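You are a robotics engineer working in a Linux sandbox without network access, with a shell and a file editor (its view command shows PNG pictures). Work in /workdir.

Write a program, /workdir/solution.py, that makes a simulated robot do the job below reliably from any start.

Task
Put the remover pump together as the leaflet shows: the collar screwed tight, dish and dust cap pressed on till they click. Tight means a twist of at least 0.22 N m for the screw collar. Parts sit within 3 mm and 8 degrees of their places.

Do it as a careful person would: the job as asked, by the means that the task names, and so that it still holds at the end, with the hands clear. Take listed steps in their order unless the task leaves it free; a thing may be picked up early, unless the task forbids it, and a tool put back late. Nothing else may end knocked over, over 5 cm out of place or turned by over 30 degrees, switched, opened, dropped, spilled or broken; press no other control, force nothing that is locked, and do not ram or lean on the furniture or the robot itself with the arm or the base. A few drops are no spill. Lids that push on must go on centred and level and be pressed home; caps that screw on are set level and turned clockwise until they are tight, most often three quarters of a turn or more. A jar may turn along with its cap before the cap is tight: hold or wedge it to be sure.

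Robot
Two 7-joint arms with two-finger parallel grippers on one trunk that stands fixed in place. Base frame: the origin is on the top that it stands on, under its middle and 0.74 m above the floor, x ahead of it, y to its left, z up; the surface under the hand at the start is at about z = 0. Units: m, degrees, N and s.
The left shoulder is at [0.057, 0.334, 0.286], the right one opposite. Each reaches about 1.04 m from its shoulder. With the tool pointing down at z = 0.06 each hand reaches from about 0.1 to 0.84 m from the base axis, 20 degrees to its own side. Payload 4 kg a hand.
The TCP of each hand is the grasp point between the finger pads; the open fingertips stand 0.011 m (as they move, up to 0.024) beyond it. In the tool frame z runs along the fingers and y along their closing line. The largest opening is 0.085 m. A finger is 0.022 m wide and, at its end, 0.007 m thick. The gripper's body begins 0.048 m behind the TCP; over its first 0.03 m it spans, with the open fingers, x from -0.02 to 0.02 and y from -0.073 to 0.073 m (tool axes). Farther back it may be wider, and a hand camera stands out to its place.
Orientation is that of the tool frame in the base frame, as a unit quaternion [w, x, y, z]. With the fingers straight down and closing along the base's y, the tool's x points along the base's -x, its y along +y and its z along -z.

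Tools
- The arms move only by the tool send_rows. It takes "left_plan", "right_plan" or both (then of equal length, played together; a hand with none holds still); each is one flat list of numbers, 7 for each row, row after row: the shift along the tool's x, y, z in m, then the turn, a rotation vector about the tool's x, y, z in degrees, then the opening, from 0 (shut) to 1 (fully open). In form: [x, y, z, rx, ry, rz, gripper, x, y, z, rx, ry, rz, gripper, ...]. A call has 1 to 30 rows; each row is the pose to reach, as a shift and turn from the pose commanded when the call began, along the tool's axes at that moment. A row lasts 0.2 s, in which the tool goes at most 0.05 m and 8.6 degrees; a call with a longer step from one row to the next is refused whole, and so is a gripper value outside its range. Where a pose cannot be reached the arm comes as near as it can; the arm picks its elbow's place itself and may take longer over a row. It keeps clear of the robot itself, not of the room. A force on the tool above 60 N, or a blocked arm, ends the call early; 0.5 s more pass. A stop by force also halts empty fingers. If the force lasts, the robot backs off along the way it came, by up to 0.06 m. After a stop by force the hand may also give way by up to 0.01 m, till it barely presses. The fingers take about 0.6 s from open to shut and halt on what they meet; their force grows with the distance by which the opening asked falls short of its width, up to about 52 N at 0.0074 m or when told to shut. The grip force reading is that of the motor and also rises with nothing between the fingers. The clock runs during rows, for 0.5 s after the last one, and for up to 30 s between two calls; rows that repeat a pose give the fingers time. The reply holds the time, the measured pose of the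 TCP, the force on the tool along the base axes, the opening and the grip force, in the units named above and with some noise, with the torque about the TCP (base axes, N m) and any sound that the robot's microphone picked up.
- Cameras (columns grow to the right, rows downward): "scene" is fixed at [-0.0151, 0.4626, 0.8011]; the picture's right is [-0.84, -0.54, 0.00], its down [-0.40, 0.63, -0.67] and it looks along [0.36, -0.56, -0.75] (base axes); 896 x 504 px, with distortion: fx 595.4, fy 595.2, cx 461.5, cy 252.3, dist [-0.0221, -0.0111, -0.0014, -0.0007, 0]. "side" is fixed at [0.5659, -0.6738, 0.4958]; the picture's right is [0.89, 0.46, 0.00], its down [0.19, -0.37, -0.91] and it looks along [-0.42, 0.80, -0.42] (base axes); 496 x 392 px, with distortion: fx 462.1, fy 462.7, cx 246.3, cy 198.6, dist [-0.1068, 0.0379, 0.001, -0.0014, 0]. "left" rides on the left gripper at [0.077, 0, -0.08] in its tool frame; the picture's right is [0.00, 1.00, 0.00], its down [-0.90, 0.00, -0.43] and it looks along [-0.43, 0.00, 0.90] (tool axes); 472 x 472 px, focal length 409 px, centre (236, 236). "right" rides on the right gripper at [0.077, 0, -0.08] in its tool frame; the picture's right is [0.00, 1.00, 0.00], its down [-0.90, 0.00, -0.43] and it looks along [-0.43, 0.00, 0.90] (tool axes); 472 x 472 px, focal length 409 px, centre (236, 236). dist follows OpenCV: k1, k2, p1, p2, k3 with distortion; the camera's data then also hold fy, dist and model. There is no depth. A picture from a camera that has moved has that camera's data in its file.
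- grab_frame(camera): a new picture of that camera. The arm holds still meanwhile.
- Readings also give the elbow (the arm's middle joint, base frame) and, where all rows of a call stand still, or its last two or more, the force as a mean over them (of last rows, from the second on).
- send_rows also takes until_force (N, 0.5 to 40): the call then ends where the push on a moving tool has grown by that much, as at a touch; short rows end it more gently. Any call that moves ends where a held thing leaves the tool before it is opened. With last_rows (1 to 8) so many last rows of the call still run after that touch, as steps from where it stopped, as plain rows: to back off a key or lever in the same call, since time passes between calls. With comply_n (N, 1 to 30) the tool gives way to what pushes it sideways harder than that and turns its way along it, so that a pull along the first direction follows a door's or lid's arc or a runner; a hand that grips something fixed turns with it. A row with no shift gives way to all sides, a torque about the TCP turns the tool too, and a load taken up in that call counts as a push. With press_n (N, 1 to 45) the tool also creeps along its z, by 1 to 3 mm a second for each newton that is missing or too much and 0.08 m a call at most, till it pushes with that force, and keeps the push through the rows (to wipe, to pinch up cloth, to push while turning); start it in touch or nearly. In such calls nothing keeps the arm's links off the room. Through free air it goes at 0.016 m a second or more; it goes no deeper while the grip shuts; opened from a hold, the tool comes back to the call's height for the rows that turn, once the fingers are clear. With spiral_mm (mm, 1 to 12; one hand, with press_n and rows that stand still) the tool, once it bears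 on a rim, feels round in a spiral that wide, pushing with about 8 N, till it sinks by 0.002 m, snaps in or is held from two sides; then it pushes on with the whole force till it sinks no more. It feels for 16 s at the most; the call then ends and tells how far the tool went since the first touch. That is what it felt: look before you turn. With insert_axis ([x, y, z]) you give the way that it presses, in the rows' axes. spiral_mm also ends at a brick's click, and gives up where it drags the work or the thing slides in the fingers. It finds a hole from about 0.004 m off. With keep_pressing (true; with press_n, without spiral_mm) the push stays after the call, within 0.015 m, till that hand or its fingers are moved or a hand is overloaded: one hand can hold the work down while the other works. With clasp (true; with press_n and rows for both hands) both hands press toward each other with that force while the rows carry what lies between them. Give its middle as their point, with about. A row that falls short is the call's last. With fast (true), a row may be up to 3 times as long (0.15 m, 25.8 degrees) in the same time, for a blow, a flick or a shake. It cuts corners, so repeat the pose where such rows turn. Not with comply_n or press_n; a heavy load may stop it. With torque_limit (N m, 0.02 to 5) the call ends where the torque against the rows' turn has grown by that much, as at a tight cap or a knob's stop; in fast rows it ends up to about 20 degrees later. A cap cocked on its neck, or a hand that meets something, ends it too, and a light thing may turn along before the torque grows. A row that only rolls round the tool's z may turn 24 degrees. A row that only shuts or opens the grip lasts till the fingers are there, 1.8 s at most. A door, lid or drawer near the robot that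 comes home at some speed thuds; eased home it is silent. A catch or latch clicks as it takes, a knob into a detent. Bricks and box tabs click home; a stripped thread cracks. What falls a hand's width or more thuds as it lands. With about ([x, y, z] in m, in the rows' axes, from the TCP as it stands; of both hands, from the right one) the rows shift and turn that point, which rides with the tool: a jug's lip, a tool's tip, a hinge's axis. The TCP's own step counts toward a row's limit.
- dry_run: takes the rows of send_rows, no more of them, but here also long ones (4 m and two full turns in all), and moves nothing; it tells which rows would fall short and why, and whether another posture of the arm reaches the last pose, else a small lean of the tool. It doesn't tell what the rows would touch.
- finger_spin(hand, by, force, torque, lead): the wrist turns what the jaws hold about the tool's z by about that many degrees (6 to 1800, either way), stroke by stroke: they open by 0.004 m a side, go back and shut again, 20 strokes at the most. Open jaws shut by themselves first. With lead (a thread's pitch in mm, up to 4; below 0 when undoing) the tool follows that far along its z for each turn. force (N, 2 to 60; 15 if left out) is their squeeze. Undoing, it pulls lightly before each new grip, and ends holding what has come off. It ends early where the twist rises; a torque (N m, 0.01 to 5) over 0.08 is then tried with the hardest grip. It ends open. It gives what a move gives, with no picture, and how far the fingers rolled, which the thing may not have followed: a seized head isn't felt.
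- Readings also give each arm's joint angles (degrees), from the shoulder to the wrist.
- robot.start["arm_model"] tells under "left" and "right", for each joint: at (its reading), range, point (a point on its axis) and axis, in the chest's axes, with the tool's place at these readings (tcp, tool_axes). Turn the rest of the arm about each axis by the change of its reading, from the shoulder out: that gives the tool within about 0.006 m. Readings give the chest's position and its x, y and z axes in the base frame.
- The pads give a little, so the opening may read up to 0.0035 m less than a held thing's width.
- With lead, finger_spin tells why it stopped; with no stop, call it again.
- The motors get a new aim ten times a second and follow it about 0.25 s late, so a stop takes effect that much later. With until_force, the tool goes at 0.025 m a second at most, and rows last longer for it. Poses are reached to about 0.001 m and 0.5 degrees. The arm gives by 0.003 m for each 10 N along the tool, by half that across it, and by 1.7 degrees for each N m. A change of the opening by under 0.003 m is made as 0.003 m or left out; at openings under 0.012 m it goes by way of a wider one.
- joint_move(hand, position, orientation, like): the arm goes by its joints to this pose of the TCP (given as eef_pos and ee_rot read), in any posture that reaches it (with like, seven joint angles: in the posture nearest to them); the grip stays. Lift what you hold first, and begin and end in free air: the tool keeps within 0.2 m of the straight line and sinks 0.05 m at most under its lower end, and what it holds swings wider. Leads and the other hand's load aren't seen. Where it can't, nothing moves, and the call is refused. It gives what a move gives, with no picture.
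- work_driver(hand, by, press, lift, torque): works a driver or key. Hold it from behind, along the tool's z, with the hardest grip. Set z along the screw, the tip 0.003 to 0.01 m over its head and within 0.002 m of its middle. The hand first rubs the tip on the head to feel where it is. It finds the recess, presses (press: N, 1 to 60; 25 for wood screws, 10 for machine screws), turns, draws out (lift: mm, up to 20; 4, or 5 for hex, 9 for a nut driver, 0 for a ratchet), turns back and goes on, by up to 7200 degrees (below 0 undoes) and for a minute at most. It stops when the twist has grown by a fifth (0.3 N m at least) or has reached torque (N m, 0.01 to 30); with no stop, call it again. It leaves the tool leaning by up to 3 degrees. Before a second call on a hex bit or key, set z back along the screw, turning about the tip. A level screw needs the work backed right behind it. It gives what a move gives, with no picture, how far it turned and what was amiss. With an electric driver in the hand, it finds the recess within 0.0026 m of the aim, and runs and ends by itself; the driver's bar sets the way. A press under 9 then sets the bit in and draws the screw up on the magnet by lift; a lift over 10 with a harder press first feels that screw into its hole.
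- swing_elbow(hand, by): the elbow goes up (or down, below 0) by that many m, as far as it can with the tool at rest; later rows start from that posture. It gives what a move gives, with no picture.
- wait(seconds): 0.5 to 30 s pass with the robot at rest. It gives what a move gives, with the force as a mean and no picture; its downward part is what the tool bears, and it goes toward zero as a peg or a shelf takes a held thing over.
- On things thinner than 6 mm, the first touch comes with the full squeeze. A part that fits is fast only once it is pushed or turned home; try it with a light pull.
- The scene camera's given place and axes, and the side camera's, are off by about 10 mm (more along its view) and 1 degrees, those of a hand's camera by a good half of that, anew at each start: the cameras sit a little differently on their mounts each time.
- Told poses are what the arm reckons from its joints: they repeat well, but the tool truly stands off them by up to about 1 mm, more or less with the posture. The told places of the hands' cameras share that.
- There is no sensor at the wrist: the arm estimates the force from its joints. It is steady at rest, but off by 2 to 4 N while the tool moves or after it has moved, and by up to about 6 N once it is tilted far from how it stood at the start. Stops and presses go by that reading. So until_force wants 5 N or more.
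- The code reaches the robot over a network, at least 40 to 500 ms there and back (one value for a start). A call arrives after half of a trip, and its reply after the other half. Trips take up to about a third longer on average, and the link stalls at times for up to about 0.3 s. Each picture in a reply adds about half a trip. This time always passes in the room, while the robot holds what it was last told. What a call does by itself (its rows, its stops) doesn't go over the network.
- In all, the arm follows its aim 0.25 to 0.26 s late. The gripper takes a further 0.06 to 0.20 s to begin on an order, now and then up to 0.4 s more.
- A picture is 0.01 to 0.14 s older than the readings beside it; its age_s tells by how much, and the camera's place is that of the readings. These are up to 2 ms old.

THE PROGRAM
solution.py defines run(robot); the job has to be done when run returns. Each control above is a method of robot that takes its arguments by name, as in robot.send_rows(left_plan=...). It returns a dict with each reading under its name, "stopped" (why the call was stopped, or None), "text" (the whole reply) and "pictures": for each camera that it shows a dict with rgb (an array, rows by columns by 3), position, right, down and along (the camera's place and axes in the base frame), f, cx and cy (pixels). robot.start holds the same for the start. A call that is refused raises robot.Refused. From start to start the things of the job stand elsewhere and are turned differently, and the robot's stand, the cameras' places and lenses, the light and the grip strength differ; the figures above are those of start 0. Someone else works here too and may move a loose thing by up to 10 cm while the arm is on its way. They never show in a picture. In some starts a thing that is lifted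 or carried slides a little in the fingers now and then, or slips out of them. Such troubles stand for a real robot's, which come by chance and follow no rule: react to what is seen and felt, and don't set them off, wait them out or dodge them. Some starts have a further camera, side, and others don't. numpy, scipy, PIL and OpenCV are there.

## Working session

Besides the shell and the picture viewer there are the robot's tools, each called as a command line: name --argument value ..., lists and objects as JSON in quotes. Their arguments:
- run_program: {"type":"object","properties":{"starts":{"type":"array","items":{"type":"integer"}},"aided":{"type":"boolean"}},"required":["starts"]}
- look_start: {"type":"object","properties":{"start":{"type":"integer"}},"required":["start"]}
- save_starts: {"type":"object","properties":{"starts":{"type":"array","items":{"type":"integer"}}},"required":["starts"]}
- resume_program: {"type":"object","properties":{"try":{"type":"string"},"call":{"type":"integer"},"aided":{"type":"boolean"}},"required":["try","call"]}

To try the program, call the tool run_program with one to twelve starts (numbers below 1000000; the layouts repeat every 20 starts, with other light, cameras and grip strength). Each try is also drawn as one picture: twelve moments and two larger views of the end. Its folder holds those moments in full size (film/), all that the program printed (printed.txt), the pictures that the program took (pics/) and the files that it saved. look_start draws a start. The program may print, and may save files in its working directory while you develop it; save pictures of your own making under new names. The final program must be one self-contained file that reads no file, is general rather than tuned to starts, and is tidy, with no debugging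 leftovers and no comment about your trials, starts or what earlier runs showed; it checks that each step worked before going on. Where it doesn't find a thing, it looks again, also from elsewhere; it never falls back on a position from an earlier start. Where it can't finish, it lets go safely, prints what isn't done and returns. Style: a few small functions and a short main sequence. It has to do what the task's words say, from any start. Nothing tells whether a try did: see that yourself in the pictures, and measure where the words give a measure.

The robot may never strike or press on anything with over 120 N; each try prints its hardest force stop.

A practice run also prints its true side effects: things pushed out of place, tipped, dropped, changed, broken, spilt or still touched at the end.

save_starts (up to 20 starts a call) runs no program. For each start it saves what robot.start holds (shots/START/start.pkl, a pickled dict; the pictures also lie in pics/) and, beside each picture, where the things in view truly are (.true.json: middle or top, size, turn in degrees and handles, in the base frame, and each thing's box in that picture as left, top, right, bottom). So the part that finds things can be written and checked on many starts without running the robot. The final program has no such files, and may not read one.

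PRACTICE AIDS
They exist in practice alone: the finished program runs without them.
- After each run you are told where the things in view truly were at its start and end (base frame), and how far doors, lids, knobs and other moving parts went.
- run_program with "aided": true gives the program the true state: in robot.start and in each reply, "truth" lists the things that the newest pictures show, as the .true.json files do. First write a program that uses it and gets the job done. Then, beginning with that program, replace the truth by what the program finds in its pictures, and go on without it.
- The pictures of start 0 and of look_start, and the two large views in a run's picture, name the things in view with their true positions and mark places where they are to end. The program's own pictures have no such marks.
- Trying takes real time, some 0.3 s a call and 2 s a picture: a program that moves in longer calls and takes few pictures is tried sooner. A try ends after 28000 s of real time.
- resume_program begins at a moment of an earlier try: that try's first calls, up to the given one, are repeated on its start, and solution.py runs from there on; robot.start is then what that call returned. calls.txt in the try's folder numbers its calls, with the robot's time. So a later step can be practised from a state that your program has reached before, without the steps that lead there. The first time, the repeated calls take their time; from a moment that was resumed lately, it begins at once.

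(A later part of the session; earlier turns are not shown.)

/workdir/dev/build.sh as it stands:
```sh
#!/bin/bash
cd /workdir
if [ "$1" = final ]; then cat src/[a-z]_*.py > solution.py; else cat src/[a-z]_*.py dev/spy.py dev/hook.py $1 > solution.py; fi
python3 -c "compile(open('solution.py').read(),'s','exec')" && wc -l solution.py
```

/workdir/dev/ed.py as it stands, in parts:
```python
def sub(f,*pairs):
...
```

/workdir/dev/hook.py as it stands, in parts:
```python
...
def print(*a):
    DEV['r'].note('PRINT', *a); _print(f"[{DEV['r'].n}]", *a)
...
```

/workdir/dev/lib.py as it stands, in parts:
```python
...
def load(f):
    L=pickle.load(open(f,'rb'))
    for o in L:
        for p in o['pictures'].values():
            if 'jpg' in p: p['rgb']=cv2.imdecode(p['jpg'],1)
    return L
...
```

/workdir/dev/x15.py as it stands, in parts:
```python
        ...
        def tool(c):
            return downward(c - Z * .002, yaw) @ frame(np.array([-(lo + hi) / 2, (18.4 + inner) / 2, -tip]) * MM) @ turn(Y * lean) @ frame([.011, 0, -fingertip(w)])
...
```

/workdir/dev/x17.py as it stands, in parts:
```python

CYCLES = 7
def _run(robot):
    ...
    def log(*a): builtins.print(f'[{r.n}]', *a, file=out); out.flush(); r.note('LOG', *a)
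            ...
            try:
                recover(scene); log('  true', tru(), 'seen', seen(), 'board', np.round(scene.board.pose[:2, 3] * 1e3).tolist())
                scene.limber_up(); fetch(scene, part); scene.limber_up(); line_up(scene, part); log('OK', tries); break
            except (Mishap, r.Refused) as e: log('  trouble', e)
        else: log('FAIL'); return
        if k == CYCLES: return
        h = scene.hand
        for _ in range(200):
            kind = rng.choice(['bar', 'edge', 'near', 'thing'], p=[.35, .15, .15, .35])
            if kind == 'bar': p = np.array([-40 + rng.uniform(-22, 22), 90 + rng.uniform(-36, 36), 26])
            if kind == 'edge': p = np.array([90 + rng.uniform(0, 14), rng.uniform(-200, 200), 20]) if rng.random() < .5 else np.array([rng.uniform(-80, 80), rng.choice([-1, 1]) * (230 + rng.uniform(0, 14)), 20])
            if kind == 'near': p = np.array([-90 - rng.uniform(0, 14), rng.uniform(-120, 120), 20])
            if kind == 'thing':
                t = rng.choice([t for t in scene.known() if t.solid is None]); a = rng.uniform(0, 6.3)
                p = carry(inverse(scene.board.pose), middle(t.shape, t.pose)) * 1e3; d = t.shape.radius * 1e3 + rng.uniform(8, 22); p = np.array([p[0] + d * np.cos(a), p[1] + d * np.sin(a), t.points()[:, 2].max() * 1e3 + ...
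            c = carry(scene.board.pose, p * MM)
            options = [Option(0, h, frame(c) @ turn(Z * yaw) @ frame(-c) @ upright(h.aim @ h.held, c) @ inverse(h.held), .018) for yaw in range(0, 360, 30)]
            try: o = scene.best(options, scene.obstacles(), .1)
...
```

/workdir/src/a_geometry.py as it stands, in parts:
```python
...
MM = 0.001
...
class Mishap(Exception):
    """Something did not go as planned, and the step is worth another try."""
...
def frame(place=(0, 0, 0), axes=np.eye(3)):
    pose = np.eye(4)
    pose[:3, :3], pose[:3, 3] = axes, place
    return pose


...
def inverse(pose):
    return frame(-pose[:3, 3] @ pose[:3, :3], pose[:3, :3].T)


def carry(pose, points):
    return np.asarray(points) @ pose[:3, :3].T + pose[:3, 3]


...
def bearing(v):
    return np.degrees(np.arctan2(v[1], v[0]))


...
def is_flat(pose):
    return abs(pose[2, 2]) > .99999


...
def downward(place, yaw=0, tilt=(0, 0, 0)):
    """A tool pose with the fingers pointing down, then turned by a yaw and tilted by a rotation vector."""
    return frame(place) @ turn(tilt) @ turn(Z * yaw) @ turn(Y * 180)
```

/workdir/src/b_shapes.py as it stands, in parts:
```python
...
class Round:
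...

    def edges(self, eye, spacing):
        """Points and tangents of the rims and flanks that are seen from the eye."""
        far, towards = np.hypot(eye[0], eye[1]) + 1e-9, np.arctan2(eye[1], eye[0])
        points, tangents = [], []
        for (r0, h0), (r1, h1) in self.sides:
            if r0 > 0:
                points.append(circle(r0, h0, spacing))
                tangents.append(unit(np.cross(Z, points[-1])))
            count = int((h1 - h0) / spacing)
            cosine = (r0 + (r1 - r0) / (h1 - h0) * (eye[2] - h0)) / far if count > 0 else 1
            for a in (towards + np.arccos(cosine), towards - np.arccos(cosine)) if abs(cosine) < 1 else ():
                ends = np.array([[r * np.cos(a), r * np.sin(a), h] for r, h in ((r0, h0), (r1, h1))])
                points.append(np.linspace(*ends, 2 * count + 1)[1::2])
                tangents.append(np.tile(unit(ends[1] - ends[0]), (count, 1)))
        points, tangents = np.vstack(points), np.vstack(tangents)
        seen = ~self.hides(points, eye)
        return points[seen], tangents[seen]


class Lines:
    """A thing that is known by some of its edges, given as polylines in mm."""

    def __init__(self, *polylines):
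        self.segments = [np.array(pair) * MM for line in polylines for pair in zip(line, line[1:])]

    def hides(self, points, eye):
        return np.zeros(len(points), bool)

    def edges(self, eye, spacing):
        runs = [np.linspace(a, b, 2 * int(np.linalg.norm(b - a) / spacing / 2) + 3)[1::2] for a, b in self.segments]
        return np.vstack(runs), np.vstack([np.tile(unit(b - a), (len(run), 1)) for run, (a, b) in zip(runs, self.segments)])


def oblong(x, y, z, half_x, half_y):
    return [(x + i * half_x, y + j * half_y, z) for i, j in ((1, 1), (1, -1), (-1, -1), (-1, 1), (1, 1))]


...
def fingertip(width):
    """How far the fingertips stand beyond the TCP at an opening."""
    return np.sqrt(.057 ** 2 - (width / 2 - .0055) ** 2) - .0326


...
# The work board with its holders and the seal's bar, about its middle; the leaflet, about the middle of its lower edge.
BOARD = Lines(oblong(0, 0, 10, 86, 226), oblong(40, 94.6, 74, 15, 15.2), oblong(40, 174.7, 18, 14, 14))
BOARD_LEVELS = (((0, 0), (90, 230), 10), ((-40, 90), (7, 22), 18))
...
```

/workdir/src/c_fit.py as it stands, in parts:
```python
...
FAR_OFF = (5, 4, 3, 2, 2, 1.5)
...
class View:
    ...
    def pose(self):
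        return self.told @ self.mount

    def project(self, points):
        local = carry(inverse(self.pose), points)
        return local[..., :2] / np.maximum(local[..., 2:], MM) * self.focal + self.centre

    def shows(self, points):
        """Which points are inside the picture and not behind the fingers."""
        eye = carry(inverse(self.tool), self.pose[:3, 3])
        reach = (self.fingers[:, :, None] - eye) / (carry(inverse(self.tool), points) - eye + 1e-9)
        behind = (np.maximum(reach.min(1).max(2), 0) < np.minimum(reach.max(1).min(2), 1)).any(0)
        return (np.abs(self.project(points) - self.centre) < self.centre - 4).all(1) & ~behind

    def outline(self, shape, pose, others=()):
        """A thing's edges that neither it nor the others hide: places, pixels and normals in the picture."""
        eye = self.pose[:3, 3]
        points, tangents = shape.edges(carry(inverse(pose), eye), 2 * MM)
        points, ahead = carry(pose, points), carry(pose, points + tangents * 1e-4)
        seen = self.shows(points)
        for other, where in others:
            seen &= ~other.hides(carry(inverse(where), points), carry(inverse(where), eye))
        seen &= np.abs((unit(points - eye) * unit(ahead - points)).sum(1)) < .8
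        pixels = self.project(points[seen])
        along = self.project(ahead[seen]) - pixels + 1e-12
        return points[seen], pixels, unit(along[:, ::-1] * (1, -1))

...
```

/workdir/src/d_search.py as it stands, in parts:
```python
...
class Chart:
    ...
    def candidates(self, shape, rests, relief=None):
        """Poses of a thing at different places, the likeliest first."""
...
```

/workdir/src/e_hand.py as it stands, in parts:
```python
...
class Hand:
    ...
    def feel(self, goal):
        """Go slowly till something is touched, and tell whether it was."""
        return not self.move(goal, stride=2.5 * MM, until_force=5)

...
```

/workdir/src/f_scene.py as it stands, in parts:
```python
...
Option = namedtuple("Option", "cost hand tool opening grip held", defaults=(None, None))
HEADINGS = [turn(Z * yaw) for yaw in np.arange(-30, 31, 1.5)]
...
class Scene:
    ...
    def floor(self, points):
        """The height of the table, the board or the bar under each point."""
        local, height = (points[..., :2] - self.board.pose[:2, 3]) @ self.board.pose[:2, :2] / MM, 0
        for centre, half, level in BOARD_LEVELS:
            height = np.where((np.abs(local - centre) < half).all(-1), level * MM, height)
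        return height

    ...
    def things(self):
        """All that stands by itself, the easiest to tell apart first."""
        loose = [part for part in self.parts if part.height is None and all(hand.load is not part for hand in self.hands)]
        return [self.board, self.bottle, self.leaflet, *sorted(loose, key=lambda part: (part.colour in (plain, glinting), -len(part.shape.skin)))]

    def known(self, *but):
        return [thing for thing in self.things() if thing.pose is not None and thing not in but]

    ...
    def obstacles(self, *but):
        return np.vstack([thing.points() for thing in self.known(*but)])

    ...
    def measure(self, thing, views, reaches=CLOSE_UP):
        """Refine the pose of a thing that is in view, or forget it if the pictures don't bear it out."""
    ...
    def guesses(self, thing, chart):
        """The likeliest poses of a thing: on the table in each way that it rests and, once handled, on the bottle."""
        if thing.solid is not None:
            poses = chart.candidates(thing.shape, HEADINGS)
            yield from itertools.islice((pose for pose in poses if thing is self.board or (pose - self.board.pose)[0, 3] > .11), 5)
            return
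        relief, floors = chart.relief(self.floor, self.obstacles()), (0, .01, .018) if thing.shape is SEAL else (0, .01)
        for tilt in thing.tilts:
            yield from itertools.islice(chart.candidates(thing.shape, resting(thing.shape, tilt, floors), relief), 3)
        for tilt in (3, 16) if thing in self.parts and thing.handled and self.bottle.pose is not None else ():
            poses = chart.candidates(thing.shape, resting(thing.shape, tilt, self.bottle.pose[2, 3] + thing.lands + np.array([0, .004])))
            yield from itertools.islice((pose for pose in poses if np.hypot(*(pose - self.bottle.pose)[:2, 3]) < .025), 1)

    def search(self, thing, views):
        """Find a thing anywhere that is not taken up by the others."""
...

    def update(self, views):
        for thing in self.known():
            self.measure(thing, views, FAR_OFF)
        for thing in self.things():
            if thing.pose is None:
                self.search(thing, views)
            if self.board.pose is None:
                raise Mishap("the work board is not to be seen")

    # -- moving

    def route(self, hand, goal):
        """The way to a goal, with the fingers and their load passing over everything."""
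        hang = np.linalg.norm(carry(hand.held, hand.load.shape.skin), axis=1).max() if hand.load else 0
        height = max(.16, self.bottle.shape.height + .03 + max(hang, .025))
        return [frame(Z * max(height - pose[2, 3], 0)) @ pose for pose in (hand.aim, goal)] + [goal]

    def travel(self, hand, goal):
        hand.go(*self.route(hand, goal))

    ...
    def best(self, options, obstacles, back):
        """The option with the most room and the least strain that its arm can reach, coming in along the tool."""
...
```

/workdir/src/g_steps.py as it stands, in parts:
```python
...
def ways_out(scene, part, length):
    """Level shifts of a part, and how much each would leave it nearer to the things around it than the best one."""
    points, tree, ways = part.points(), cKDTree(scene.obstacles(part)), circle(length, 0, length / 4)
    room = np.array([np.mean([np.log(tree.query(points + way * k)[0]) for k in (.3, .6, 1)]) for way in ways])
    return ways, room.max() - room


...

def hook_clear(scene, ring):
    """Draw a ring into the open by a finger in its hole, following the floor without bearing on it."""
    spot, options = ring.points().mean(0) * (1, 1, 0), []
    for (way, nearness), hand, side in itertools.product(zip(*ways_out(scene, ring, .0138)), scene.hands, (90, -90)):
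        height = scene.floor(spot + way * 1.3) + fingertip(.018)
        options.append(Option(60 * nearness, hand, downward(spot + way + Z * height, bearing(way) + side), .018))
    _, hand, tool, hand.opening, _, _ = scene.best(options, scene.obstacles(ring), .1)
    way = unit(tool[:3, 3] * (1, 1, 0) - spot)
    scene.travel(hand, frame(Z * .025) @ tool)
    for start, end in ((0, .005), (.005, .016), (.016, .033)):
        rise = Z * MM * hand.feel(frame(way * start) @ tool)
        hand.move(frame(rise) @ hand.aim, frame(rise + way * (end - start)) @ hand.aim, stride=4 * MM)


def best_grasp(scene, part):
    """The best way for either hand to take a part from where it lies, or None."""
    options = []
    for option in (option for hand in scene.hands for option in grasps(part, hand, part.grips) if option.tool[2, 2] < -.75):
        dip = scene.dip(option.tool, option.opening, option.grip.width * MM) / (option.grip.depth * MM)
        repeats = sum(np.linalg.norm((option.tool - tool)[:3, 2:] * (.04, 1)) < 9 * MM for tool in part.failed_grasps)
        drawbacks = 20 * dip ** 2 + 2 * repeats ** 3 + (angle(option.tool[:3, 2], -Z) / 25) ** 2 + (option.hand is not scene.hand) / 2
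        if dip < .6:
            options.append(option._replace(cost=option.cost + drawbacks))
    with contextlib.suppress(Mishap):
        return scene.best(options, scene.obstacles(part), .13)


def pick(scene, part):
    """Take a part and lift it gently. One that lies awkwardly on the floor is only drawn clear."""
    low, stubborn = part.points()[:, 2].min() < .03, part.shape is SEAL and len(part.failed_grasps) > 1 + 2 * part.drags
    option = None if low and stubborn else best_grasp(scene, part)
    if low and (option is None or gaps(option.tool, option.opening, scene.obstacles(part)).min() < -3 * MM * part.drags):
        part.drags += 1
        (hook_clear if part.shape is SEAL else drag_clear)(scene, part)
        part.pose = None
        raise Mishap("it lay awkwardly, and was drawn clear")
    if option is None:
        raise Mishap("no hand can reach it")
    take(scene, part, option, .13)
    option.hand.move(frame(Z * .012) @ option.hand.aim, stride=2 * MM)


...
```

run_program --starts '[312,316,318,315]' --aided true

```text
start 312: the program ran to its end; ended at 1736 s after 783 calls; force stops 0; side effects: rp seal is still touched; picture: runs/046_start312/film.png
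truly, at the start (base frame, m): neck seal middle [0.246, 0.009, 0.02], turned -96.0 degrees; pump barrel middle [0.377, -0.006, 0.016], turned 106.0 degrees; coil spring middle [0.291, 0.054, 0.024], turned 152.0 degrees; pump plunger middle [0.261, 0.16, 0.016], turned -170.0 degrees; screw collar middle [0.325, -0.166, 0.025], turned 83.0 degrees; pump dish middle [0.242, -0.06, 0.018], turned -167.0 degrees; dust cap middle [0.385, -0.21, 0.02], turned -15.0 degrees; remover pump leaflet middle [0.545, -0.123, 0.133], turned -96.0 degrees; ribbon reel middle [0.533, -0.436, 0.015], turned -6.0 degrees; pump bottle middle [0.316, -0.089, 0.051], turned -96.0 degrees; small work board middle [0.276, -0.085, 0.037], turned -96.0 degrees; ribbon reel middle [0.478, -0.561, 0.015], turned -6.0 degrees
truly, at the end (base frame, m): neck seal middle [0.292, -0.14, 0.103], turned -36.0 degrees; pump barrel middle [0.382, -0.042, 0.015], turned -86.0 degrees; coil spring middle [0.259, 0.003, 0.024], turned 144.0 degrees; pump plunger middle [0.261, 0.16, 0.016], turned -170.0 degrees; screw collar middle [0.308, -0.215, 0.025], turned 88.0 degrees; pump dish middle [0.21, -0.125, 0.018], turned -161.0 degrees; dust cap middle [0.385, -0.21, 0.02], turned -15.0 degrees; pump bottle middle [0.292, -0.14, 0.051], turned -91.0 degrees; small work board middle [0.251, -0.14, 0.037], turned -91.0 degrees; remover pump leaflet middle [0.545, -0.123, 0.133], turned -96.0 degrees; purple shorts middle [0.322, 0.462, 0.038], its own corners (two of the hem, then the upper outer ends) [[0.306, 0.418, 0.005], [0.437, 0.413, 0.005], [0.447, 0.516, 0.01], [0.303, 0.558, 0.006]], the middle of its top edge [0.4, 0.474, 0.005], 18% lying open; washing tub middle [0.343, 0.466, 0.043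], turned -6.0 degrees; ribbon reel middle [0.533, -0.436, 0.015], turned -6.0 degrees

start 316: the program ran to its end; ended at 933 s after 463 calls; force stops 0; side effects: none; picture: runs/046_start316/film.png
truly, at the start (base frame, m): neck seal middle [0.251, 0.131, 0.02], turned -88.0 degrees; pump barrel middle [0.387, -0.142, 0.019], turned -31.0 degrees; coil spring middle [0.283, 0.008, 0.024], turned 13.0 degrees; pump plunger middle [0.279, 0.307, 0.016], turned -84.0 degrees; screw collar middle [0.396, -0.022, 0.022], turned 111.0 degrees; pump dish middle [0.256, -0.049, 0.018], turned -88.0 degrees; dust cap middle [0.297, -0.177, 0.03], turned 95.0 degrees; remover pump leaflet middle [0.554, 0.106, 0.133], turned -86.0 degrees; pump bottle middle [0.334, 0.044, 0.051], turned -88.0 degrees; small work board middle [0.294, 0.043, 0.037], turned -88.0 degrees; ribbon reel middle [0.602, -0.265, 0.015], turned 2.0 degrees; ribbon reel middle [0.567, -0.397, 0.015], turned 2.0 degrees; wrapping paper pack middle [0.567, 0.484, 0.016], turned -85.0 degrees
truly, at the end (base frame, m): neck seal middle [0.24, 0.096, 0.017], turned 2.0 degrees; pump barrel middle [0.394, -0.179, 0.019], turned -28.0 degrees; coil spring middle [0.282, -0.036, 0.024], turned 16.0 degrees; pump plunger middle [0.279, 0.307, 0.016], turned -84.0 degrees; screw collar middle [0.403, -0.051, 0.021], turned 133.0 degrees; pump dish middle [0.258, -0.094, 0.018], turned -85.0 degrees; dust cap middle [0.306, -0.22, 0.03], turned 98.0 degrees; small work board middle [0.292, -0.002, 0.037], turned -85.0 degrees; pump bottle middle [0.331, 0.003, 0.051], turned -84.0 degrees; purple shorts middle [0.257, 0.59, 0.038], its own corners (two of the hem, then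 the upper outer ends) [[0.248, 0.544, 0.005], [0.378, 0.559, 0.005], [0.372, 0.663, 0.01], [0.223, 0.682, 0.006]], the middle of its top edge [0.331, 0.614, 0.005], 18% lying open; washing tub middle [0.277, 0.597, 0.043], turned 2.0 degrees; remover pump leaflet middle [0.554, 0.106, 0.133], turned -86.0 degrees; wrapping paper pack middle [0.567, 0.484, 0.016], turned -85.0 degrees

start 318: the program ran to its end; ended at 747 s after 428 calls; force stops 0; side effects: rp seal is still touched; picture: runs/046_start318/film.png
truly, at the start (base frame, m): neck seal middle [0.32, 0.154, 0.02], turned -96.0 degrees; pump barrel middle [0.477, -0.026, 0.011], turned -4.0 degrees; coil spring middle [0.384, -0.092, 0.024], turned 68.0 degrees; pump plunger middle [0.457, 0.276, 0.026], turned -93.0 degrees; screw collar middle [0.387, -0.025, 0.025], turned 41.0 degrees; pump dish middle [0.3, -0.025, 0.018], turned -96.0 degrees; dust cap middle [0.317, -0.142, 0.03], turned -50.0 degrees; pump bottle middle [0.39, 0.057, 0.051], turned -96.0 degrees; remover pump leaflet middle [0.619, 0.033, 0.133], turned -96.0 degrees; small work board middle [0.351, 0.061, 0.037], turned -96.0 degrees
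truly, at the end (base frame, m): neck seal middle [0.391, 0.057, 0.103], turned -57.0 degrees; pump barrel middle [0.477, -0.026, 0.011], turned -4.0 degrees; coil spring middle [0.384, -0.092, 0.024], turned 68.0 degrees; pump plunger middle [0.457, 0.276, 0.026], turned -93.0 degrees; screw collar middle [0.387, -0.025, 0.025], turned 41.0 degrees; pump dish middle [0.3, -0.025, 0.018], turned -96.0 degrees; dust cap middle [0.317, -0.142, 0.03], turned -50.0 degrees; pump bottle middle [0.39, 0.056, 0.051], turned -96.0 degrees; small work board middle [0.351, 0.061, 0.037], turned -96.0 degrees; remover pump leaflet middle [0.619, 0.033, 0.133], turned -96.0 degrees; hand towel middle [0.245, -0.828, 0.15], its own corners [[0.097, -1.03, 0.142], [0.106, -1.03, 0.148], [0.11, -1.034, 0.154], [0.105, -1.015, 0.16]], 26% lying open; ribbon reel middle [0.612, -0.288, 0.015], turned -6.0 degrees

start 315: the program ran to its end; ended at 864 s after 451 calls; force stops 0; side effects: rp seal is still touched; picture: runs/046_start315/film.png
truly, at the start (base frame, m): neck seal middle [0.284, 0.163, 0.02], turned -92.0 degrees; pump barrel middle [0.418, 0.241, 0.015], turned 123.0 degrees; coil spring middle [0.326, -0.027, 0.024], turned 59.0 degrees; pump plunger middle [0.346, 0.296, 0.026], turned -108.0 degrees; screw collar middle [0.434, 0.034, 0.015], turned 35.0 degrees; pump dish middle [0.351, -0.191, 0.008], turned 111.0 degrees; dust cap middle [0.289, -0.13, 0.03], turned 4.0 degrees; remover pump leaflet middle [0.59, 0.064, 0.133], turned -92.0 degrees; ribbon reel middle [0.605, -0.257, 0.015], turned -2.0 degrees; pump bottle middle [0.361, 0.071, 0.051], turned -92.0 degrees; ribbon reel middle [0.561, -0.386, 0.015], turned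 -2.0 degrees; small work board middle [0.321, 0.072, 0.037], turned -92.0 degrees; wrapping paper pack middle [0.624, 0.493, 0.016], turned -89.0 degrees
truly, at the end (base frame, m): neck seal middle [0.361, 0.072, 0.102], turned 65.0 degrees; pump barrel middle [0.418, 0.241, 0.015], turned 123.0 degrees; coil spring middle [0.327, -0.027, 0.024], turned 59.0 degrees; pump plunger middle [0.346, 0.296, 0.026], turned -108.0 degrees; screw collar middle [0.434, 0.032, 0.015], turned 35.0 degrees; pump dish middle [0.351, -0.191, 0.008], turned 111.0 degrees; dust cap middle [0.29, -0.129, 0.03], turned 5.0 degrees; pump bottle middle [0.361, 0.071, 0.051], turned -92.0 degrees; small work board middle [0.321, 0.072, 0.037], turned -92.0 degrees; remover pump leaflet middle [0.59, 0.064, 0.133], turned -92.0 degrees; hand towel middle [0.277, -0.821, 0.15], its own corners [[0.144, -1.034, 0.142], [0.152, -1.033, 0.148], [0.157, -1.036, 0.154], [0.15, -1.018, 0.16]], 26% lying open; ribbon reel middle [0.605, -0.257, 0.015], turned -2.0 degrees
```

```bash
cd /workdir; for d in runs/046_*; do echo $d; cat $d/cycles.txt | sed 's/, / /g; s/\.0//g; s/ board/ b/; s/   */ /; s/trouble it lay.*/HOOK/; s/ true//; s/trouble//; s/[()]//g' | cut -c1-110 | awk '/DROP/{printf "\n"} {printf "%s |", $0} END{print ""}'; cat $d/printed.txt; done
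```

```text
runs/046_start312
[29] [-40 90 20] 0 seen [-40 90 20] 0 b [276 -85] |[43] OK 1 |
[44] DROP near [-91 -48 20]  |[75] [-60 162 12] 0 seen [-60 162 12] 0 b [276 -85] |[91] OK 1 |
[92] DROP bar [-30 100 26]  |[120] [-29 100 18] 19 seen [-30 100 17] 18 b [276 -85] |[130] HOOK |[145] [-35 99 19] 20 seen [-35 99 18] 19 b [266 -106] |[156]  the fingers missed it |[182] [-40 101 17] 15 seen [-40 100 16] 17 b [266 -106] |[191] HOOK |[207] [-43 74 17] 15 seen [-43 74 20] 0 b [262 -106] |[218]  the fingers missed it |[247] [-41 74 17] 15 seen [-42 74 16] 12 b [261 -106] |[256] HOOK |[271] [-39 76 17] 15 seen [-39 76 20] 0 b [260 -107] |[282]  the fingers missed it |[311] [-40 74 17] 15 seen [-40 74 20] 0 b [260 -104] |[321]  it slipped out of the fingers |[347] [-41 70 17] 15 seen [-40 70 20] 0 b [258 -106] |[358]  the fingers missed it |[384] [-45 67 17] 15 seen [-44 67 20] 0 b [257 -106] |[395]  the fingers missed it |[424] [-29 131 12] 0 seen [-29 131 12] 0 b [251 -140] |[438] OK 10 |
[439] DROP bar [-54 70 26]  |[470] [-60 162 12] 0 seen [-60 161 12] 0 b [251 -140] |[482]  it slipped out of the fingers |[511] [33 51 12] 0 seen [33 51 12] 0 b [251 -140] |[517]  it is not where it was |[532] [32 51 12] 0 seen [33 50 12] 0 b [251 -140] |[538]  it is not where it was |[553] [32 51 12] 0 seen [33 50 12] 0 b [251 -140] |[561] HOOK |[579] [4 45 12] 0 seen [3 45 12] 0 b [251 -140] |[593] OK 5 |
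[594] DROP bar [-24 96 26]  |[625] [-23 97 17] 17 seen [-23 97 17] 16 b [251 -140] |[641] OK 1 |
[642] DROP thing [119 131 44] barrel |[673] [118 135 2] 0 seen [119 135 2] 0 b [251 -140] |[687] OK 1 |
[688] DROP bar [-36 124 26]  |[719] [-61 162 12] 0 seen [-62 162 12] 0 b [251 -140] |[735] OK 1 |
[736] DROP near [-100 96 20]  |[767] [-100 97 8] 18 seen [-100 96 8] 18 b [251 -140] |[783] OK 1 |
runs/046_start315
[29] [-40 89 20] 0 seen [-40 90 20] 0 b [321 72] |[45] OK 1 |
[46] DROP bar [-26 106 26]  |[73] [-50 -83 12] 0 seen [-50 -83 12] 0 b [321 73] |[85]  it slipped out of the fingers |[110] [-89 -45 11] 21 seen [-89 -46 9] 22 b [321 72] |[128] OK 2 |
[129] DROP near [-93 -100 20]  |[157] [-92 -104 10] 27 seen [-91 -103 9] 26 b [321 73] |[186] OK 1 |
[187] DROP thing [110 2 39] collar |[215] [115 0 13] 38 seen [116 0 12] 39 b [321 72] |[230] OK 1 |
[231] DROP edge [93 60 20]  |[263] [90 62 10] 28 seen [91 62 9] 26 b [321 73] |[279] OK 1 |
[280] DROP bar [-21 56 26]  |[308] [-21 54 12] 0 seen [-21 54 12] 0 b [321 72] |[322] OK 1 |
[323] DROP near [-103 -75 20]  |[353] [-89 -68 11] 21 seen [-89 -69 12] 30 b [321 73] |[364]  the fingers missed it |[389] [-81 -71 12] 0 seen [-80 -71 12] 0 b [321 73] |[403] OK 2 |
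[404] DROP thing [-48 -241 58] cap |[434] [-46 -256 2] 0 seen [-45 -256 2] 0 b [321 73] |[450] OK 1 |
runs/046_start316
[29] [-40 90 20] 0 seen [-40 89 20] 0 b [294 43] |[43] OK 1 |
[44] DROP thing [-29 255 40] plunger |[71] [-27 249 2] 0 seen [-28 250 2] 0 b [294 43] |[83]  it slipped out of the fingers |[111] [-67 27 12] 0 seen [-67 26 12] 0 b [294 43] |[125] OK 2 |
[126] DROP bar [-38 107 26]  |[153] [-37 109 17] 15 seen [-37 108 16] 16 b [294 43] |[161] HOOK |[180] [-39 84 17] 15 seen [-39 84 20] 0 b [293 41] |[191]  the fingers missed it |[219] [-41 84 17] 15 seen [-41 84 16] 16 b [293 40] |[227] HOOK |[243] [-41 85 17] 15 seen [-40 85 20] 0 b [293 40] |[254]  the fingers missed it |[282] [-41 83 17] 15 seen [-40 84 20] 0 b [293 40] |[293]  the fingers missed it |[318] [-41 84 17] 15 seen [-40 85 20] 0 b [293 40] |[329]  the fingers missed it |[357] [-40 90 17] 15 seen [-40 89 16] 11 b [293 39] |[365] HOOK |[381] [-40 62 17] 15 seen [-40 62 20] 0 b [290 39] |[392]  the fingers missed it |[417] [-40 63 17] 15 seen [-39 63 20] 0 b [290 38] |[428]  the fingers missed it |[456] [-43 65 17] 15 seen [-42 65 17] 12 b [289 35] |[463]  something is in the way |[463] FAIL |
runs/046_start318
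[29] [-40 89 20] 0 seen [-40 90 20] 0 b [351 61] |[43] OK 1 |
[44] DROP near [-101 12 20]  |[72] [-100 11 7] 17 seen [-100 11 9] 27 b [351 61] |[88] OK 1 |
[89] DROP bar [-62 61 26]  |[117] [-59 137 12] 0 seen [-59 138 12] 0 b [351 61] |[133] OK 1 |
[134] DROP bar [-61 114 26]  |[165] [-59 113 17] 14 seen [-59 114 17] 15 b [351 61] |[181] OK 1 |
[182] DROP thing [67 -47 49] collar |[210] [-59 137 12] 0 seen [-59 138 12] 0 b [351 61] |[226] OK 1 |
[227] DROP edge [92 -127 20]  |[258] [91 -128 10] 27 seen [92 -127 8] 23 b [351 62] |[269] HOOK |[285] [81 -148 12] 0 seen [81 -147 12] 0 b [351 61] |[302] OK 2 |
[303] DROP bar [-53 121 26]  |[330] [-9 176 12] 0 seen [-9 177 12] 0 b [351 62] |[345] OK 1 |
[346] DROP edge [7 239 20]  |[373] [7 238 8] 19 seen [6 238 7] 18 b [351 61] |[385]  the fingers missed it |[413] [10 238 8] 18 seen [10 239 7] 19 b [351 62] |[428] OK 2 |
```

```bash
cd /workdir && ls runs/046_start316/ | grep '^o' | tr '\n' ' '; cat dev/ov.py; python3 dev/ov.py runs/046_start316 2 0.8 185-188 385-388
```

```text
o032_seal.jpg o034_seal.jpg o042_seal.jpg o074_seal.jpg o076_seal.jpg o114_seal.jpg o116_seal.jpg o124_seal.jpg o183_seal.jpg o185_seal.jpg o246_seal.jpg o248_seal.jpg o285_seal.jpg o287_seal.jpg o321_seal.jpg o323_seal.jpg o384_seal.jpg o386_seal.jpg o420_seal.jpg o422_seal.jpg o459_seal.jpg o461_seal.jpg import sys,glob,cv2,numpy as np
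d,cols,sc=sys.argv[1],int(sys.argv[2]),float(sys.argv[3]); ims=[]
for f in sorted(glob.glob(d+'/o*.jpg')):
    n=int(f.split('/')[-1][1:4])
    if len(sys.argv)>4 and not any(int(s.split('-')[0])<=n<=int(s.split('-')[-1]) for s in sys.argv[4:]): continue
    im=cv2.imread(f)[:,-708:]; ims.append(cv2.resize(im,None,fx=sc,fy=sc,interpolation=cv2.INTER_AREA))
h,w=ims[0].shape[:2]; M=np.zeros((-(-len(ims)//cols)*h,cols*w,3),np.uint8)
for k,i in enumerate(ims): M[k//cols*h:k//cols*h+h,k%cols*w:k%cols*w+w]=i
cv2.imwrite('/workdir/v/a.png',M)
```

View /workdir/v/a.png

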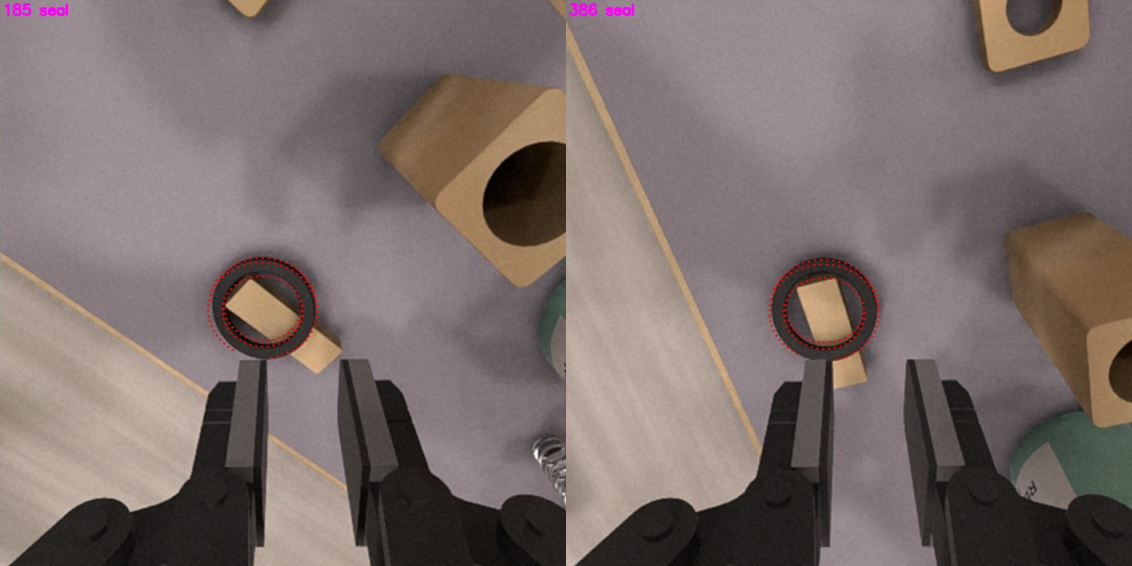

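```bash
cd /workdir && dev/t 046_start312 385 408 170 | cut -c1-170; python3 dev/ov.py runs/046_start312 3 0.55 388-390 514-516 535-537
```

```text
## best best_grasp 152 right cost 0.0 strain 0.1 span 0.35 [0.0 0.0 0.0 -67.0 17.0] gaps [9 14 15 15 8 26 42 48 17 41 57] 0 0.2s
386 r p=[226.7 -33.8 172.8] F=[1.7 0.1 -1.3] w=17.8/0.1  
## measure seal [213.7 -38.0 18.0] tilt 0.0 moved [-0.9 0.3 -0.0] agr 0.66  err=[-0.3 -0.0 3.0] tt=15 
388 r p=[226.0 -32.2 88.0] F=[-0.1 1.1 -0.7] w=17.8/0.1 {uf: 9} 
## measure seal [213.7 -36.8 18.0] tilt 0.0 moved [-0.0 1.2 -0.0] agr 0.63  err=[-0.3 1.2 3.0] tt=15 
## take seal [213.6 -37.9 17.9] tilt 0.0 moved [-0.1 -1.1 -0.0] agr 0.67  err=[-0.4 0.1 2.9] tt=15 
390 r p=[226.5 -32.2 43.2] F=[0.1 0.8 -1.3] w=17.8/0.1 {uf: 9} 
391 r p=[226.5 -32.2 41.3] F=[0.1 -0.2 0.1] w=17.8/0.1 {uf: 5} [": FORCE
392 r p=[225.1 -32.6 42.1] F=[0.6 0.4 -1.2] w=17.8/0.3  
393 r p=[226.0 -32.0 42.3] F=[-0.5 0.7 -0.8] w=7.0/0.0  
394 r p=[226.0 -31.9 42.3] F=[-0.5 0.6 -0.8] w=18.5/0.0  
395 r p=[227.5 -33.5 173.4] F=[1.1 0.9 -1.2] w=18.5/0.2  
## LOG   trouble the fingers missed it
## best go_over_free_spot 680 right cost 6.7 strain 0.2 span 0.44 [0.0 0.0 0.0 -135.0 -59.0] gaps [36 36 26 29 14 26 41 49 32 60 66] None 0.8s
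397 r p=[211.0 69.9 143.5] F=[-0.3 -0.2 -1.2] w=18.5/0.1  
398 r p=[205.5 64.2 44.7] F=[0.7 0.3 -2.1] w=18.5/0.0  
399 r p=[205.6 64.2 44.6] F=[0.8 0.3 -2.0] w=18.5/0.1  
400 r p=[207.0 64.2 35.7] F=[1.0 1.2 -0.8] w=18.5/0.0 {uf: 5} [": FORCE
401 r p=[205.7 64.0 44.5] F=[1.5 0.1 -3.0] w=18.5/0.0  
402 r p=[216.6 75.7 45.3] F=[1.3 -0.2 -1.0] w=18.5/0.0  
403 r p=[216.8 76.0 45.1] F=[1.4 -0.3 -1.1] w=18.5/0.1  
404 r p=[217.3 76.4 35.5] F=[0.0 -0.5 -0.4] w=18.5/0.7 {uf: 5} [": FORCE
405 r p=[218.0 75.7 44.4] F=[0.5 -0.6 -1.0] w=18.5/0.0  
406 r p=[288.0 -547.8 322.1] F=[1.7 0.4 -1.5] w=18.5/0.0  
407 r p=[300.3 -619.2 339.4] F=[0.2 0.4 -1.8] w=18.5/0.0  
408 r p=[300.1 -619.3 369.8] F=[0.7 0.8 -1.4] w=18.5/0.0  
```

View /workdir/v/a.png

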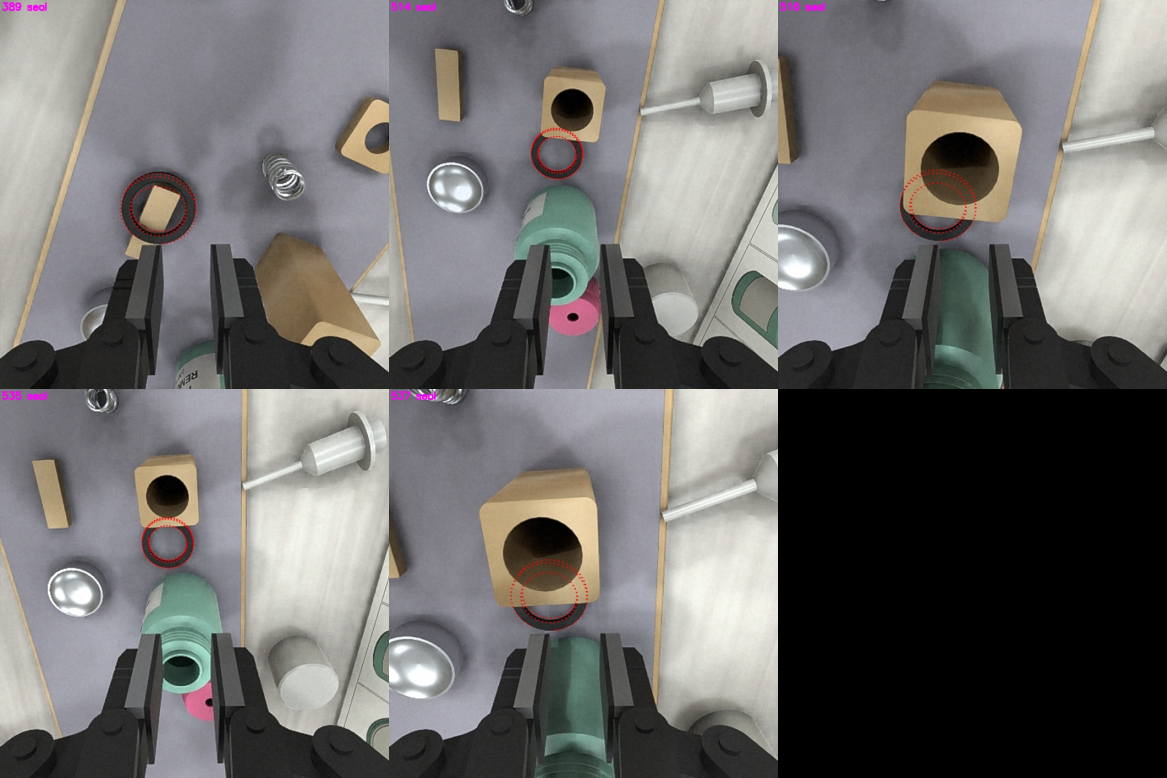

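```bash
cd /workdir && awk '/^39[57] /||/^40[0-9] /||/^41[0-9] /||/^42[0-4] /' runs/046_start312/trace.txt | sed 's/M=\[[^]]*\]//; s/\["stopped.*"\]/STOP/' | cut -c1-150; python3 - <<'E'
import pickle,cv2,numpy as np
L=pickle.load(open('/workdir/runs/046_start312/log.pkl','rb'))
for o in L:
    n=int(o['name'])
    if 370<n<426:
        print(n,[(t['name'][-8:],np.round(np.array(t['centre'])*1e3).astype(int).tolist()) for t in o['truth'] if any(k in t['name'] for k in('seal','board','barrel'))])
E
```

```text
395 r t=935.0 p=[227.5 -33.5 173.4] F=[1.1 0.9 -1.2]  w=18.5/0.2   q=[55 14 -5 117 1 48 50]
397 r t=939.8 p=[211.0 69.9 143.5] F=[-0.3 -0.2 -1.2]  w=18.5/0.1   q=[75 27 8 104 -5 49 -18]
400 r t=945.6 p=[207.0 64.2 35.7] F=[1.0 1.2 -0.8]  w=18.5/0.0 {'until_force': 5} STOP q=[90 36 18 129 0 0 -31]
401 r t=946.7 p=[205.7 64.0 44.5] F=[1.5 0.1 -3.0]  w=18.5/0.0   q=[90 34 18 129 0 0 -31]
402 r t=948.8 p=[216.6 75.7 45.3] F=[1.3 -0.2 -1.0]  w=18.5/0.0   q=[62 48 -2 87 -5 62 -16]
403 r t=950.5 p=[216.8 76.0 45.1] F=[1.4 -0.3 -1.1]  w=18.5/0.1   q=[62 48 -2 87 -5 62 -16]
404 r t=952.7 p=[217.3 76.4 35.5] F=[0.0 -0.5 -0.4]  w=18.5/0.7 {'until_force': 5} STOP q=[62 49 -2 87 -5 61 -16]
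405 r t=953.8 p=[218.0 75.7 44.4] F=[0.5 -0.6 -1.0]  w=18.5/0.0   q=[62 48 -2 87 -5 62 -16]
406 r t=958.9 p=[288.0 -547.8 322.1] F=[1.7 0.4 -1.5]  w=18.5/0.0   q=[12 0 55 103 2 76 64]
407 r t=960.3 p=[300.3 -619.2 339.4] F=[0.2 0.4 -1.8]  w=18.5/0.0   q=[-2 12 60 91 -11 81 83]
408 r t=961.6 p=[300.1 -619.3 369.8] F=[0.7 0.8 -1.4]  w=18.5/0.0   q=[-2 11 60 87 -10 86 82]
409 r t=965.4 p=[299.7 -619.6 340.2] F=[0.9 0.7 -1.2]  w=18.5/0.1   q=[-48 9 2 90 0 80 71]
410 r t=966.6 p=[300.3 -620.1 339.8] F=[0.8 0.1 -1.2]  w=18.5/0.1   q=[-48 8 2 90 0 80 70]
411 l t=969.9 p=[309.5 420.3 265.2] F=[-1.0 1.9 -0.8]  w=85.1/0.1   q=[-35 8 7 111 -19 78 140]
412 picture left 
413 l t=973.2 p=[339.0 290.3 265.5] F=[-0.6 0.7 -0.5]  w=85.1/0.1   q=[-21 3 -2 117 -25 69 119]
414 picture left 
415 l t=975.6 p=[298.1 159.3 265.1] F=[-0.6 1.4 -1.1]  w=85.1/0.1   q=[-8 -3 -16 124 -30 59 98]
416 picture left 
417 l t=979.8 p=[301.4 620.8 338.4] F=[-0.6 0.0 -1.8]  w=85.1/0.1   q=[-36 9 16 90 -2 80 73]
418 r t=983.1 p=[309.6 -419.8 264.9] F=[1.7 -0.1 -2.2]  w=18.5/0.0   q=[-49 8 -8 111 -18 77 137]
419 r t=985.3 p=[310.1 -420.1 264.8] F=[1.6 0.0 -1.8]  w=84.7/0.1   q=[-49 8 -8 111 -18 77 137]
420 picture right 
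421 r t=988.1 p=[339.9 -290.0 264.4] F=[1.8 1.4 -2.0]  w=84.7/0.1   q=[-35 4 -18 116 -24 69 118]
422 picture right 
423 r t=991.3 p=[300.5 -160.1 264.7] F=[0.6 1.0 -2.8]  w=84.7/0.0   q=[-23 -3 -29 123 -31 60 99]
424 picture right 
372 [('eck seal', [214, -38, 17]), ('p barrel', [382, -42, 15])]
374 [('eck seal', [214, -38, 17]), ('p barrel', [382, -42, 15])]
376 [('eck seal', [214, -38, 17]), ('p barrel', [382, -42, 15]), ('rk board', [251, -140, 37])]
380 [('eck seal', [214, -38, 17]), ('p barrel', [382, -42, 15]), ('rk board', [251, -140, 37])]
382 [('eck seal', [214, -38, 17]), ('p barrel', [382, -42, 15]), ('rk board', [251, -140, 37])]
384 [('eck seal', [214, -38, 17]), ('p barrel', [382, -42, 15]), ('rk board', [251, -140, 37])]
387 [('eck seal', [214, -38, 17]), ('p barrel', [382, -42, 15]), ('rk board', [251, -140, 37])]
389 [('eck seal', [214, -38, 17]), ('p barrel', [382, -42, 15]), ('rk board', [251, -140, 37])]
412 [('eck seal', [226, -8, 12]), ('p barrel', [382, -42, 15])]
414 [('eck seal', [226, -8, 12]), ('p barrel', [382, -42, 15])]
416 [('eck seal', [226, -8, 12]), ('p barrel', [382, -42, 15]), ('rk board', [251, -140, 37])]
420 [('eck seal', [226, -8, 12]), ('p barrel', [382, -42, 15]), ('rk board', [251, -140, 37])]
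422 [('eck seal', [226, -8, 12]), ('p barrel', [382, -42, 15]), ('rk board', [251, -140, 37])]
424 [('eck seal', [226, -8, 12]), ('p barrel', [382, -42, 15]), ('rk board', [251, -140, 37])]
```

```bash
cd /workdir && python3 - <<'E'
exec(open('/workdir/dev/ed.py').read())
sub('b_shapes.py', ('class Lines:', '    def edges(self, eye, spacing):\n        runs'), '''def behind(boxes, points, eye):
    """Which points are hidden from the eye by boxes (low and high corner)."""
    reach = (boxes[:, :, None] - eye) / (points - eye + 1e-9)
    return (np.maximum(reach.min(1).max(2), 0) < np.minimum(reach.max(1).min(2), 1)).any(0)


class Lines:
    """A thing that is known by some of its edges, given as polylines in mm, and by the boxes that block the view."""

    def __init__(self, *polylines, boxes=()):
        self.segments = [np.array(pair) * MM for line in polylines for pair in zip(line, line[1:])]
        self.boxes = np.reshape(boxes, (-1, 2, 3)) * MM

    def hides(self, points, eye):
        return behind(self.boxes, points, eye)

''', '''oblong(40, 174.7, 18, 14, 14))''', '''oblong(40, 174.7, 18, 14, 14),
              boxes=[((26, 80.6, 10), (54, 108.6, 73))])''')
sub('c_fit.py', ('        eye = carry(inverse(self.tool), self.pose[:3, 3])', '    def outline('), '''        hidden = behind(self.fingers, carry(inverse(self.tool), points), carry(inverse(self.tool), self.pose[:3, 3]))
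        return (np.abs(self.project(points) - self.centre) < self.centre - 4).all(1) & ~hidden

''')
sub('f_scene.py', '''            poses = chart.candidates(thing.shape, HEADINGS)
''', '''            poses = itertools.chain([] if thing.pose is None else [thing.pose], chart.candidates(thing.shape, HEADINGS))
''', ('    def update(self, views):', '    # -- moving'), '''    def update(self, views):
        """Measure what is still in its place and search for the rest. The board's long edges could hide a shift."""
        self.search(self.board, views)
        if self.board.pose is None:
            raise Mishap("the work board is not to be seen")
        for thing in self.known(self.board):
            self.measure(thing, views, FAR_OFF)
        for thing in self.things():
            if thing.pose is None:
                self.search(thing, views)

''')
sub('g_steps.py', ('def hook_clear(', 'def best_grasp('), '''def shove_clear(scene, ring):
    """Push a ring into the open with the side of the shut fingers, downhill if it leans."""
    points, options = ring.points(), []
    spot = points.mean(0) * (1, 1, 0)
    for way, nearness in zip(*ways_out(scene, ring, .034)):
        rim = points[np.argsort(points @ way)[:6], 2].mean()
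        height = max(rim - 2 * MM, *scene.floor(np.vstack([points - way / 2, points]))) + fingertip(0)
        options += [Option(30 * nearness + 3 * (points[:, 2].max() - rim) / MM, hand, downward(spot - way + Z * height, yaw), 0)
                    for hand in scene.hands for yaw in bearing(way) + np.arange(0, 360, 90)]
    _, hand, tool, hand.opening, _, _ = scene.best(options, scene.obstacles(ring), .1)
    scene.travel(hand, frame(Z * .015) @ tool)
    if not hand.feel(tool):
        hand.feel(frame(1.15 * (spot - tool[:3, 3] * (1, 1, 0))) @ tool)


''', '(hook_clear if', '(shove_clear if',
'len(part.failed_grasps) > 1 + 2 * part.drags', 'len(part.failed_grasps) > is_flat(part.pose)',
'''        part.drags += 1
''', '''        part.drags, part.failed_grasps = part.drags + 1, []
''', 'is only drawn clear', 'is only moved clear', 'and was drawn clear', 'and was moved clear')
E
cat dev/t8.py; dev/build.sh final; (time python3 dev/t8.py 0) 2>&1 | tail -25 | cut -c1-200
```

```text
exec(open('dev/lib.py').read()); exec(open('src/z_main.py').read())
class Fake:
    def __init__(s): s.start=pickle.load(open('shots/0/start.pkl','rb'))
    def dry_run(s,**k): return {'text':''}
cal=pickle.load(open('dev/cal.pkl','rb'))
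def surveyed(s):
    sc=Scene(Fake(),pump_parts()); seen={}
    for h in sc.hands:
        h.aim=h.rest
        seen[h]=views(f'runs/022_start{s}/log.pkl',h.name,h.mount); sc.calibrate(h,seen[h])
    A=sum(seen.values(),[]); m0=[h.mount.copy() for h in sc.hands]; t0=time.time(); sc.update(A); t1=time.time()
    for h in sc.hands: fit([(t.shape,t.pose,t.freedom(t.pose)) for t in sc.known()],seen[h],mount=h.mount)
    print(s,'%.0fs %.0fs'%(t1-t0,time.time()-t1),*[(h.mount-m)[:3,3]*1e3 for h,m in zip(sc.hands,m0)])
    return sc,A
if __name__=='__main__':
  for s in STARTS[int(sys.argv[1])::2]:
    sc,A=surveyed(s); T=vtruth(A); out=[]
    for t in sc.things():
        if t.pose is None: out.append(t.name+' NONE'); continue
        n=t.name.split()[-1]; c=carry(t.pose,X*.096) if n=='leaflet' else middle(t.shape,t.pose); e=(c-T[n]['centre'])*1e3
        p=t.pose; t.pose=None; m=sc.merit(t,p,A) if t.solid is None else agreement(t.shape,p,A); t.pose=p
        out.append('%s %.1f/%.2f'%(n,np.linalg.norm(e[:2] if t.solid is not None else e),m))
    print('   ',' '.join(out))
    pickle.dump(([h.mount for h in sc.hands],[t.pose for t in sc.things()]),open(f'dev/sc{s}.pkl','wb'))
1325 solution.py
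21 40s 3s [-0.13  0.49 -0.11] [ 0.05 -0.56  0.1 ]
    board 0.2/0.82 bottle 0.7/0.71 leaflet 2.1/0.72 collar 1.3/0.67 seal 0.5/0.79 plunger 0.5/0.62 cap 0.5/0.80 barrel 1.1/0.54 dish 0.6/0.81 spring 0.5/0.50
26 38s 3s [-0.04  0.55  0.06] [-0.61  0.97 -0.71]
    board 0.6/0.82 bottle 0.3/0.72 leaflet 1.1/0.65 collar 0.6/0.78 seal 0.6/0.84 plunger 0.1/0.64 cap 0.8/0.72 barrel 1.2/0.58 dish 0.7/0.80 spring 3.8/0.22
28 42s 3s [-0.02 -0.11 -0.12] [-0.36 -0.14 -0.16]
    board 0.6/0.84 bottle 0.9/0.70 leaflet 1.5/0.59 collar 1.3/0.77 seal 0.6/0.78 plunger 1.5/0.42 cap 0.9/0.74 barrel 1.3/0.70 dish 1.5/0.74 spring 1.1/0.44
30 38s 3s [0.03 0.12 0.  ] [ 0.02 -0.22  0.1 ]
    board 1.1/0.80 bottle 1.0/0.69 leaflet 1.7/0.61 collar 1.7/0.79 seal 0.9/0.77 plunger 1.5/0.64 cap 1.3/0.71 barrel 1.1/0.63 dish 1.7/0.54 spring 1.0/0.25
36 40s 3s [0.31 0.69 0.  ] [1.48 0.29 0.07]
    board 0.7/0.71 bottle 1.0/0.69 leaflet 2.0/0.73 collar 1.4/0.65 seal 0.5/0.72 plunger 1.9/0.57 cap 1.4/0.69 barrel 2.2/0.52 dish 0.7/0.82 spring 0.4/0.45

real	4m2.171s
user	4m8.713s
sys	0m2.134s
```

```bash
cd /workdir && python3 - <<'E'
s=open('dev/x17.py').read()
s=s.replace("rng.choice(['bar', 'edge', 'near', 'thing'], p=[.35, .15, .15, .35])","['end', 'thing', 'end', 'gap', 'bar', 'thing', 'end'][k]")
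s=s.replace("            if kind == 'bar':","""            if kind == 'end': p = np.array([-40 + rng.uniform(-3, 3), 90 + rng.choice([-1, 1]) * rng.uniform(12, 22), 23])
            if kind == 'gap': p = np.array([40 + rng.uniform(-40, 40), rng.uniform(45, 60), 30])
            if kind == 'bar':""")
s=s.replace("CYCLES = 7","CYCLES = 6")
open('dev/x17.py','w').write(s)
E
dev/build.sh dev/x17.py; cat > dev/cy3.sh <<'E'
for d in runs/$1_*; do echo $d; cat $d/cycles.txt | sed 's/, / /g; s/\.0//g; s/ board/ b/; s/   */ /; s/trouble it lay.*/SHOVE/; s/ true//; s/trouble//; s/[()]//g' | cut -c1-110 | awk '/DROP/{printf "\n"} {printf "%s |", $0} END{print ""}'; cat $d/printed.txt; done
E
```

```text
1485 solution.py
```

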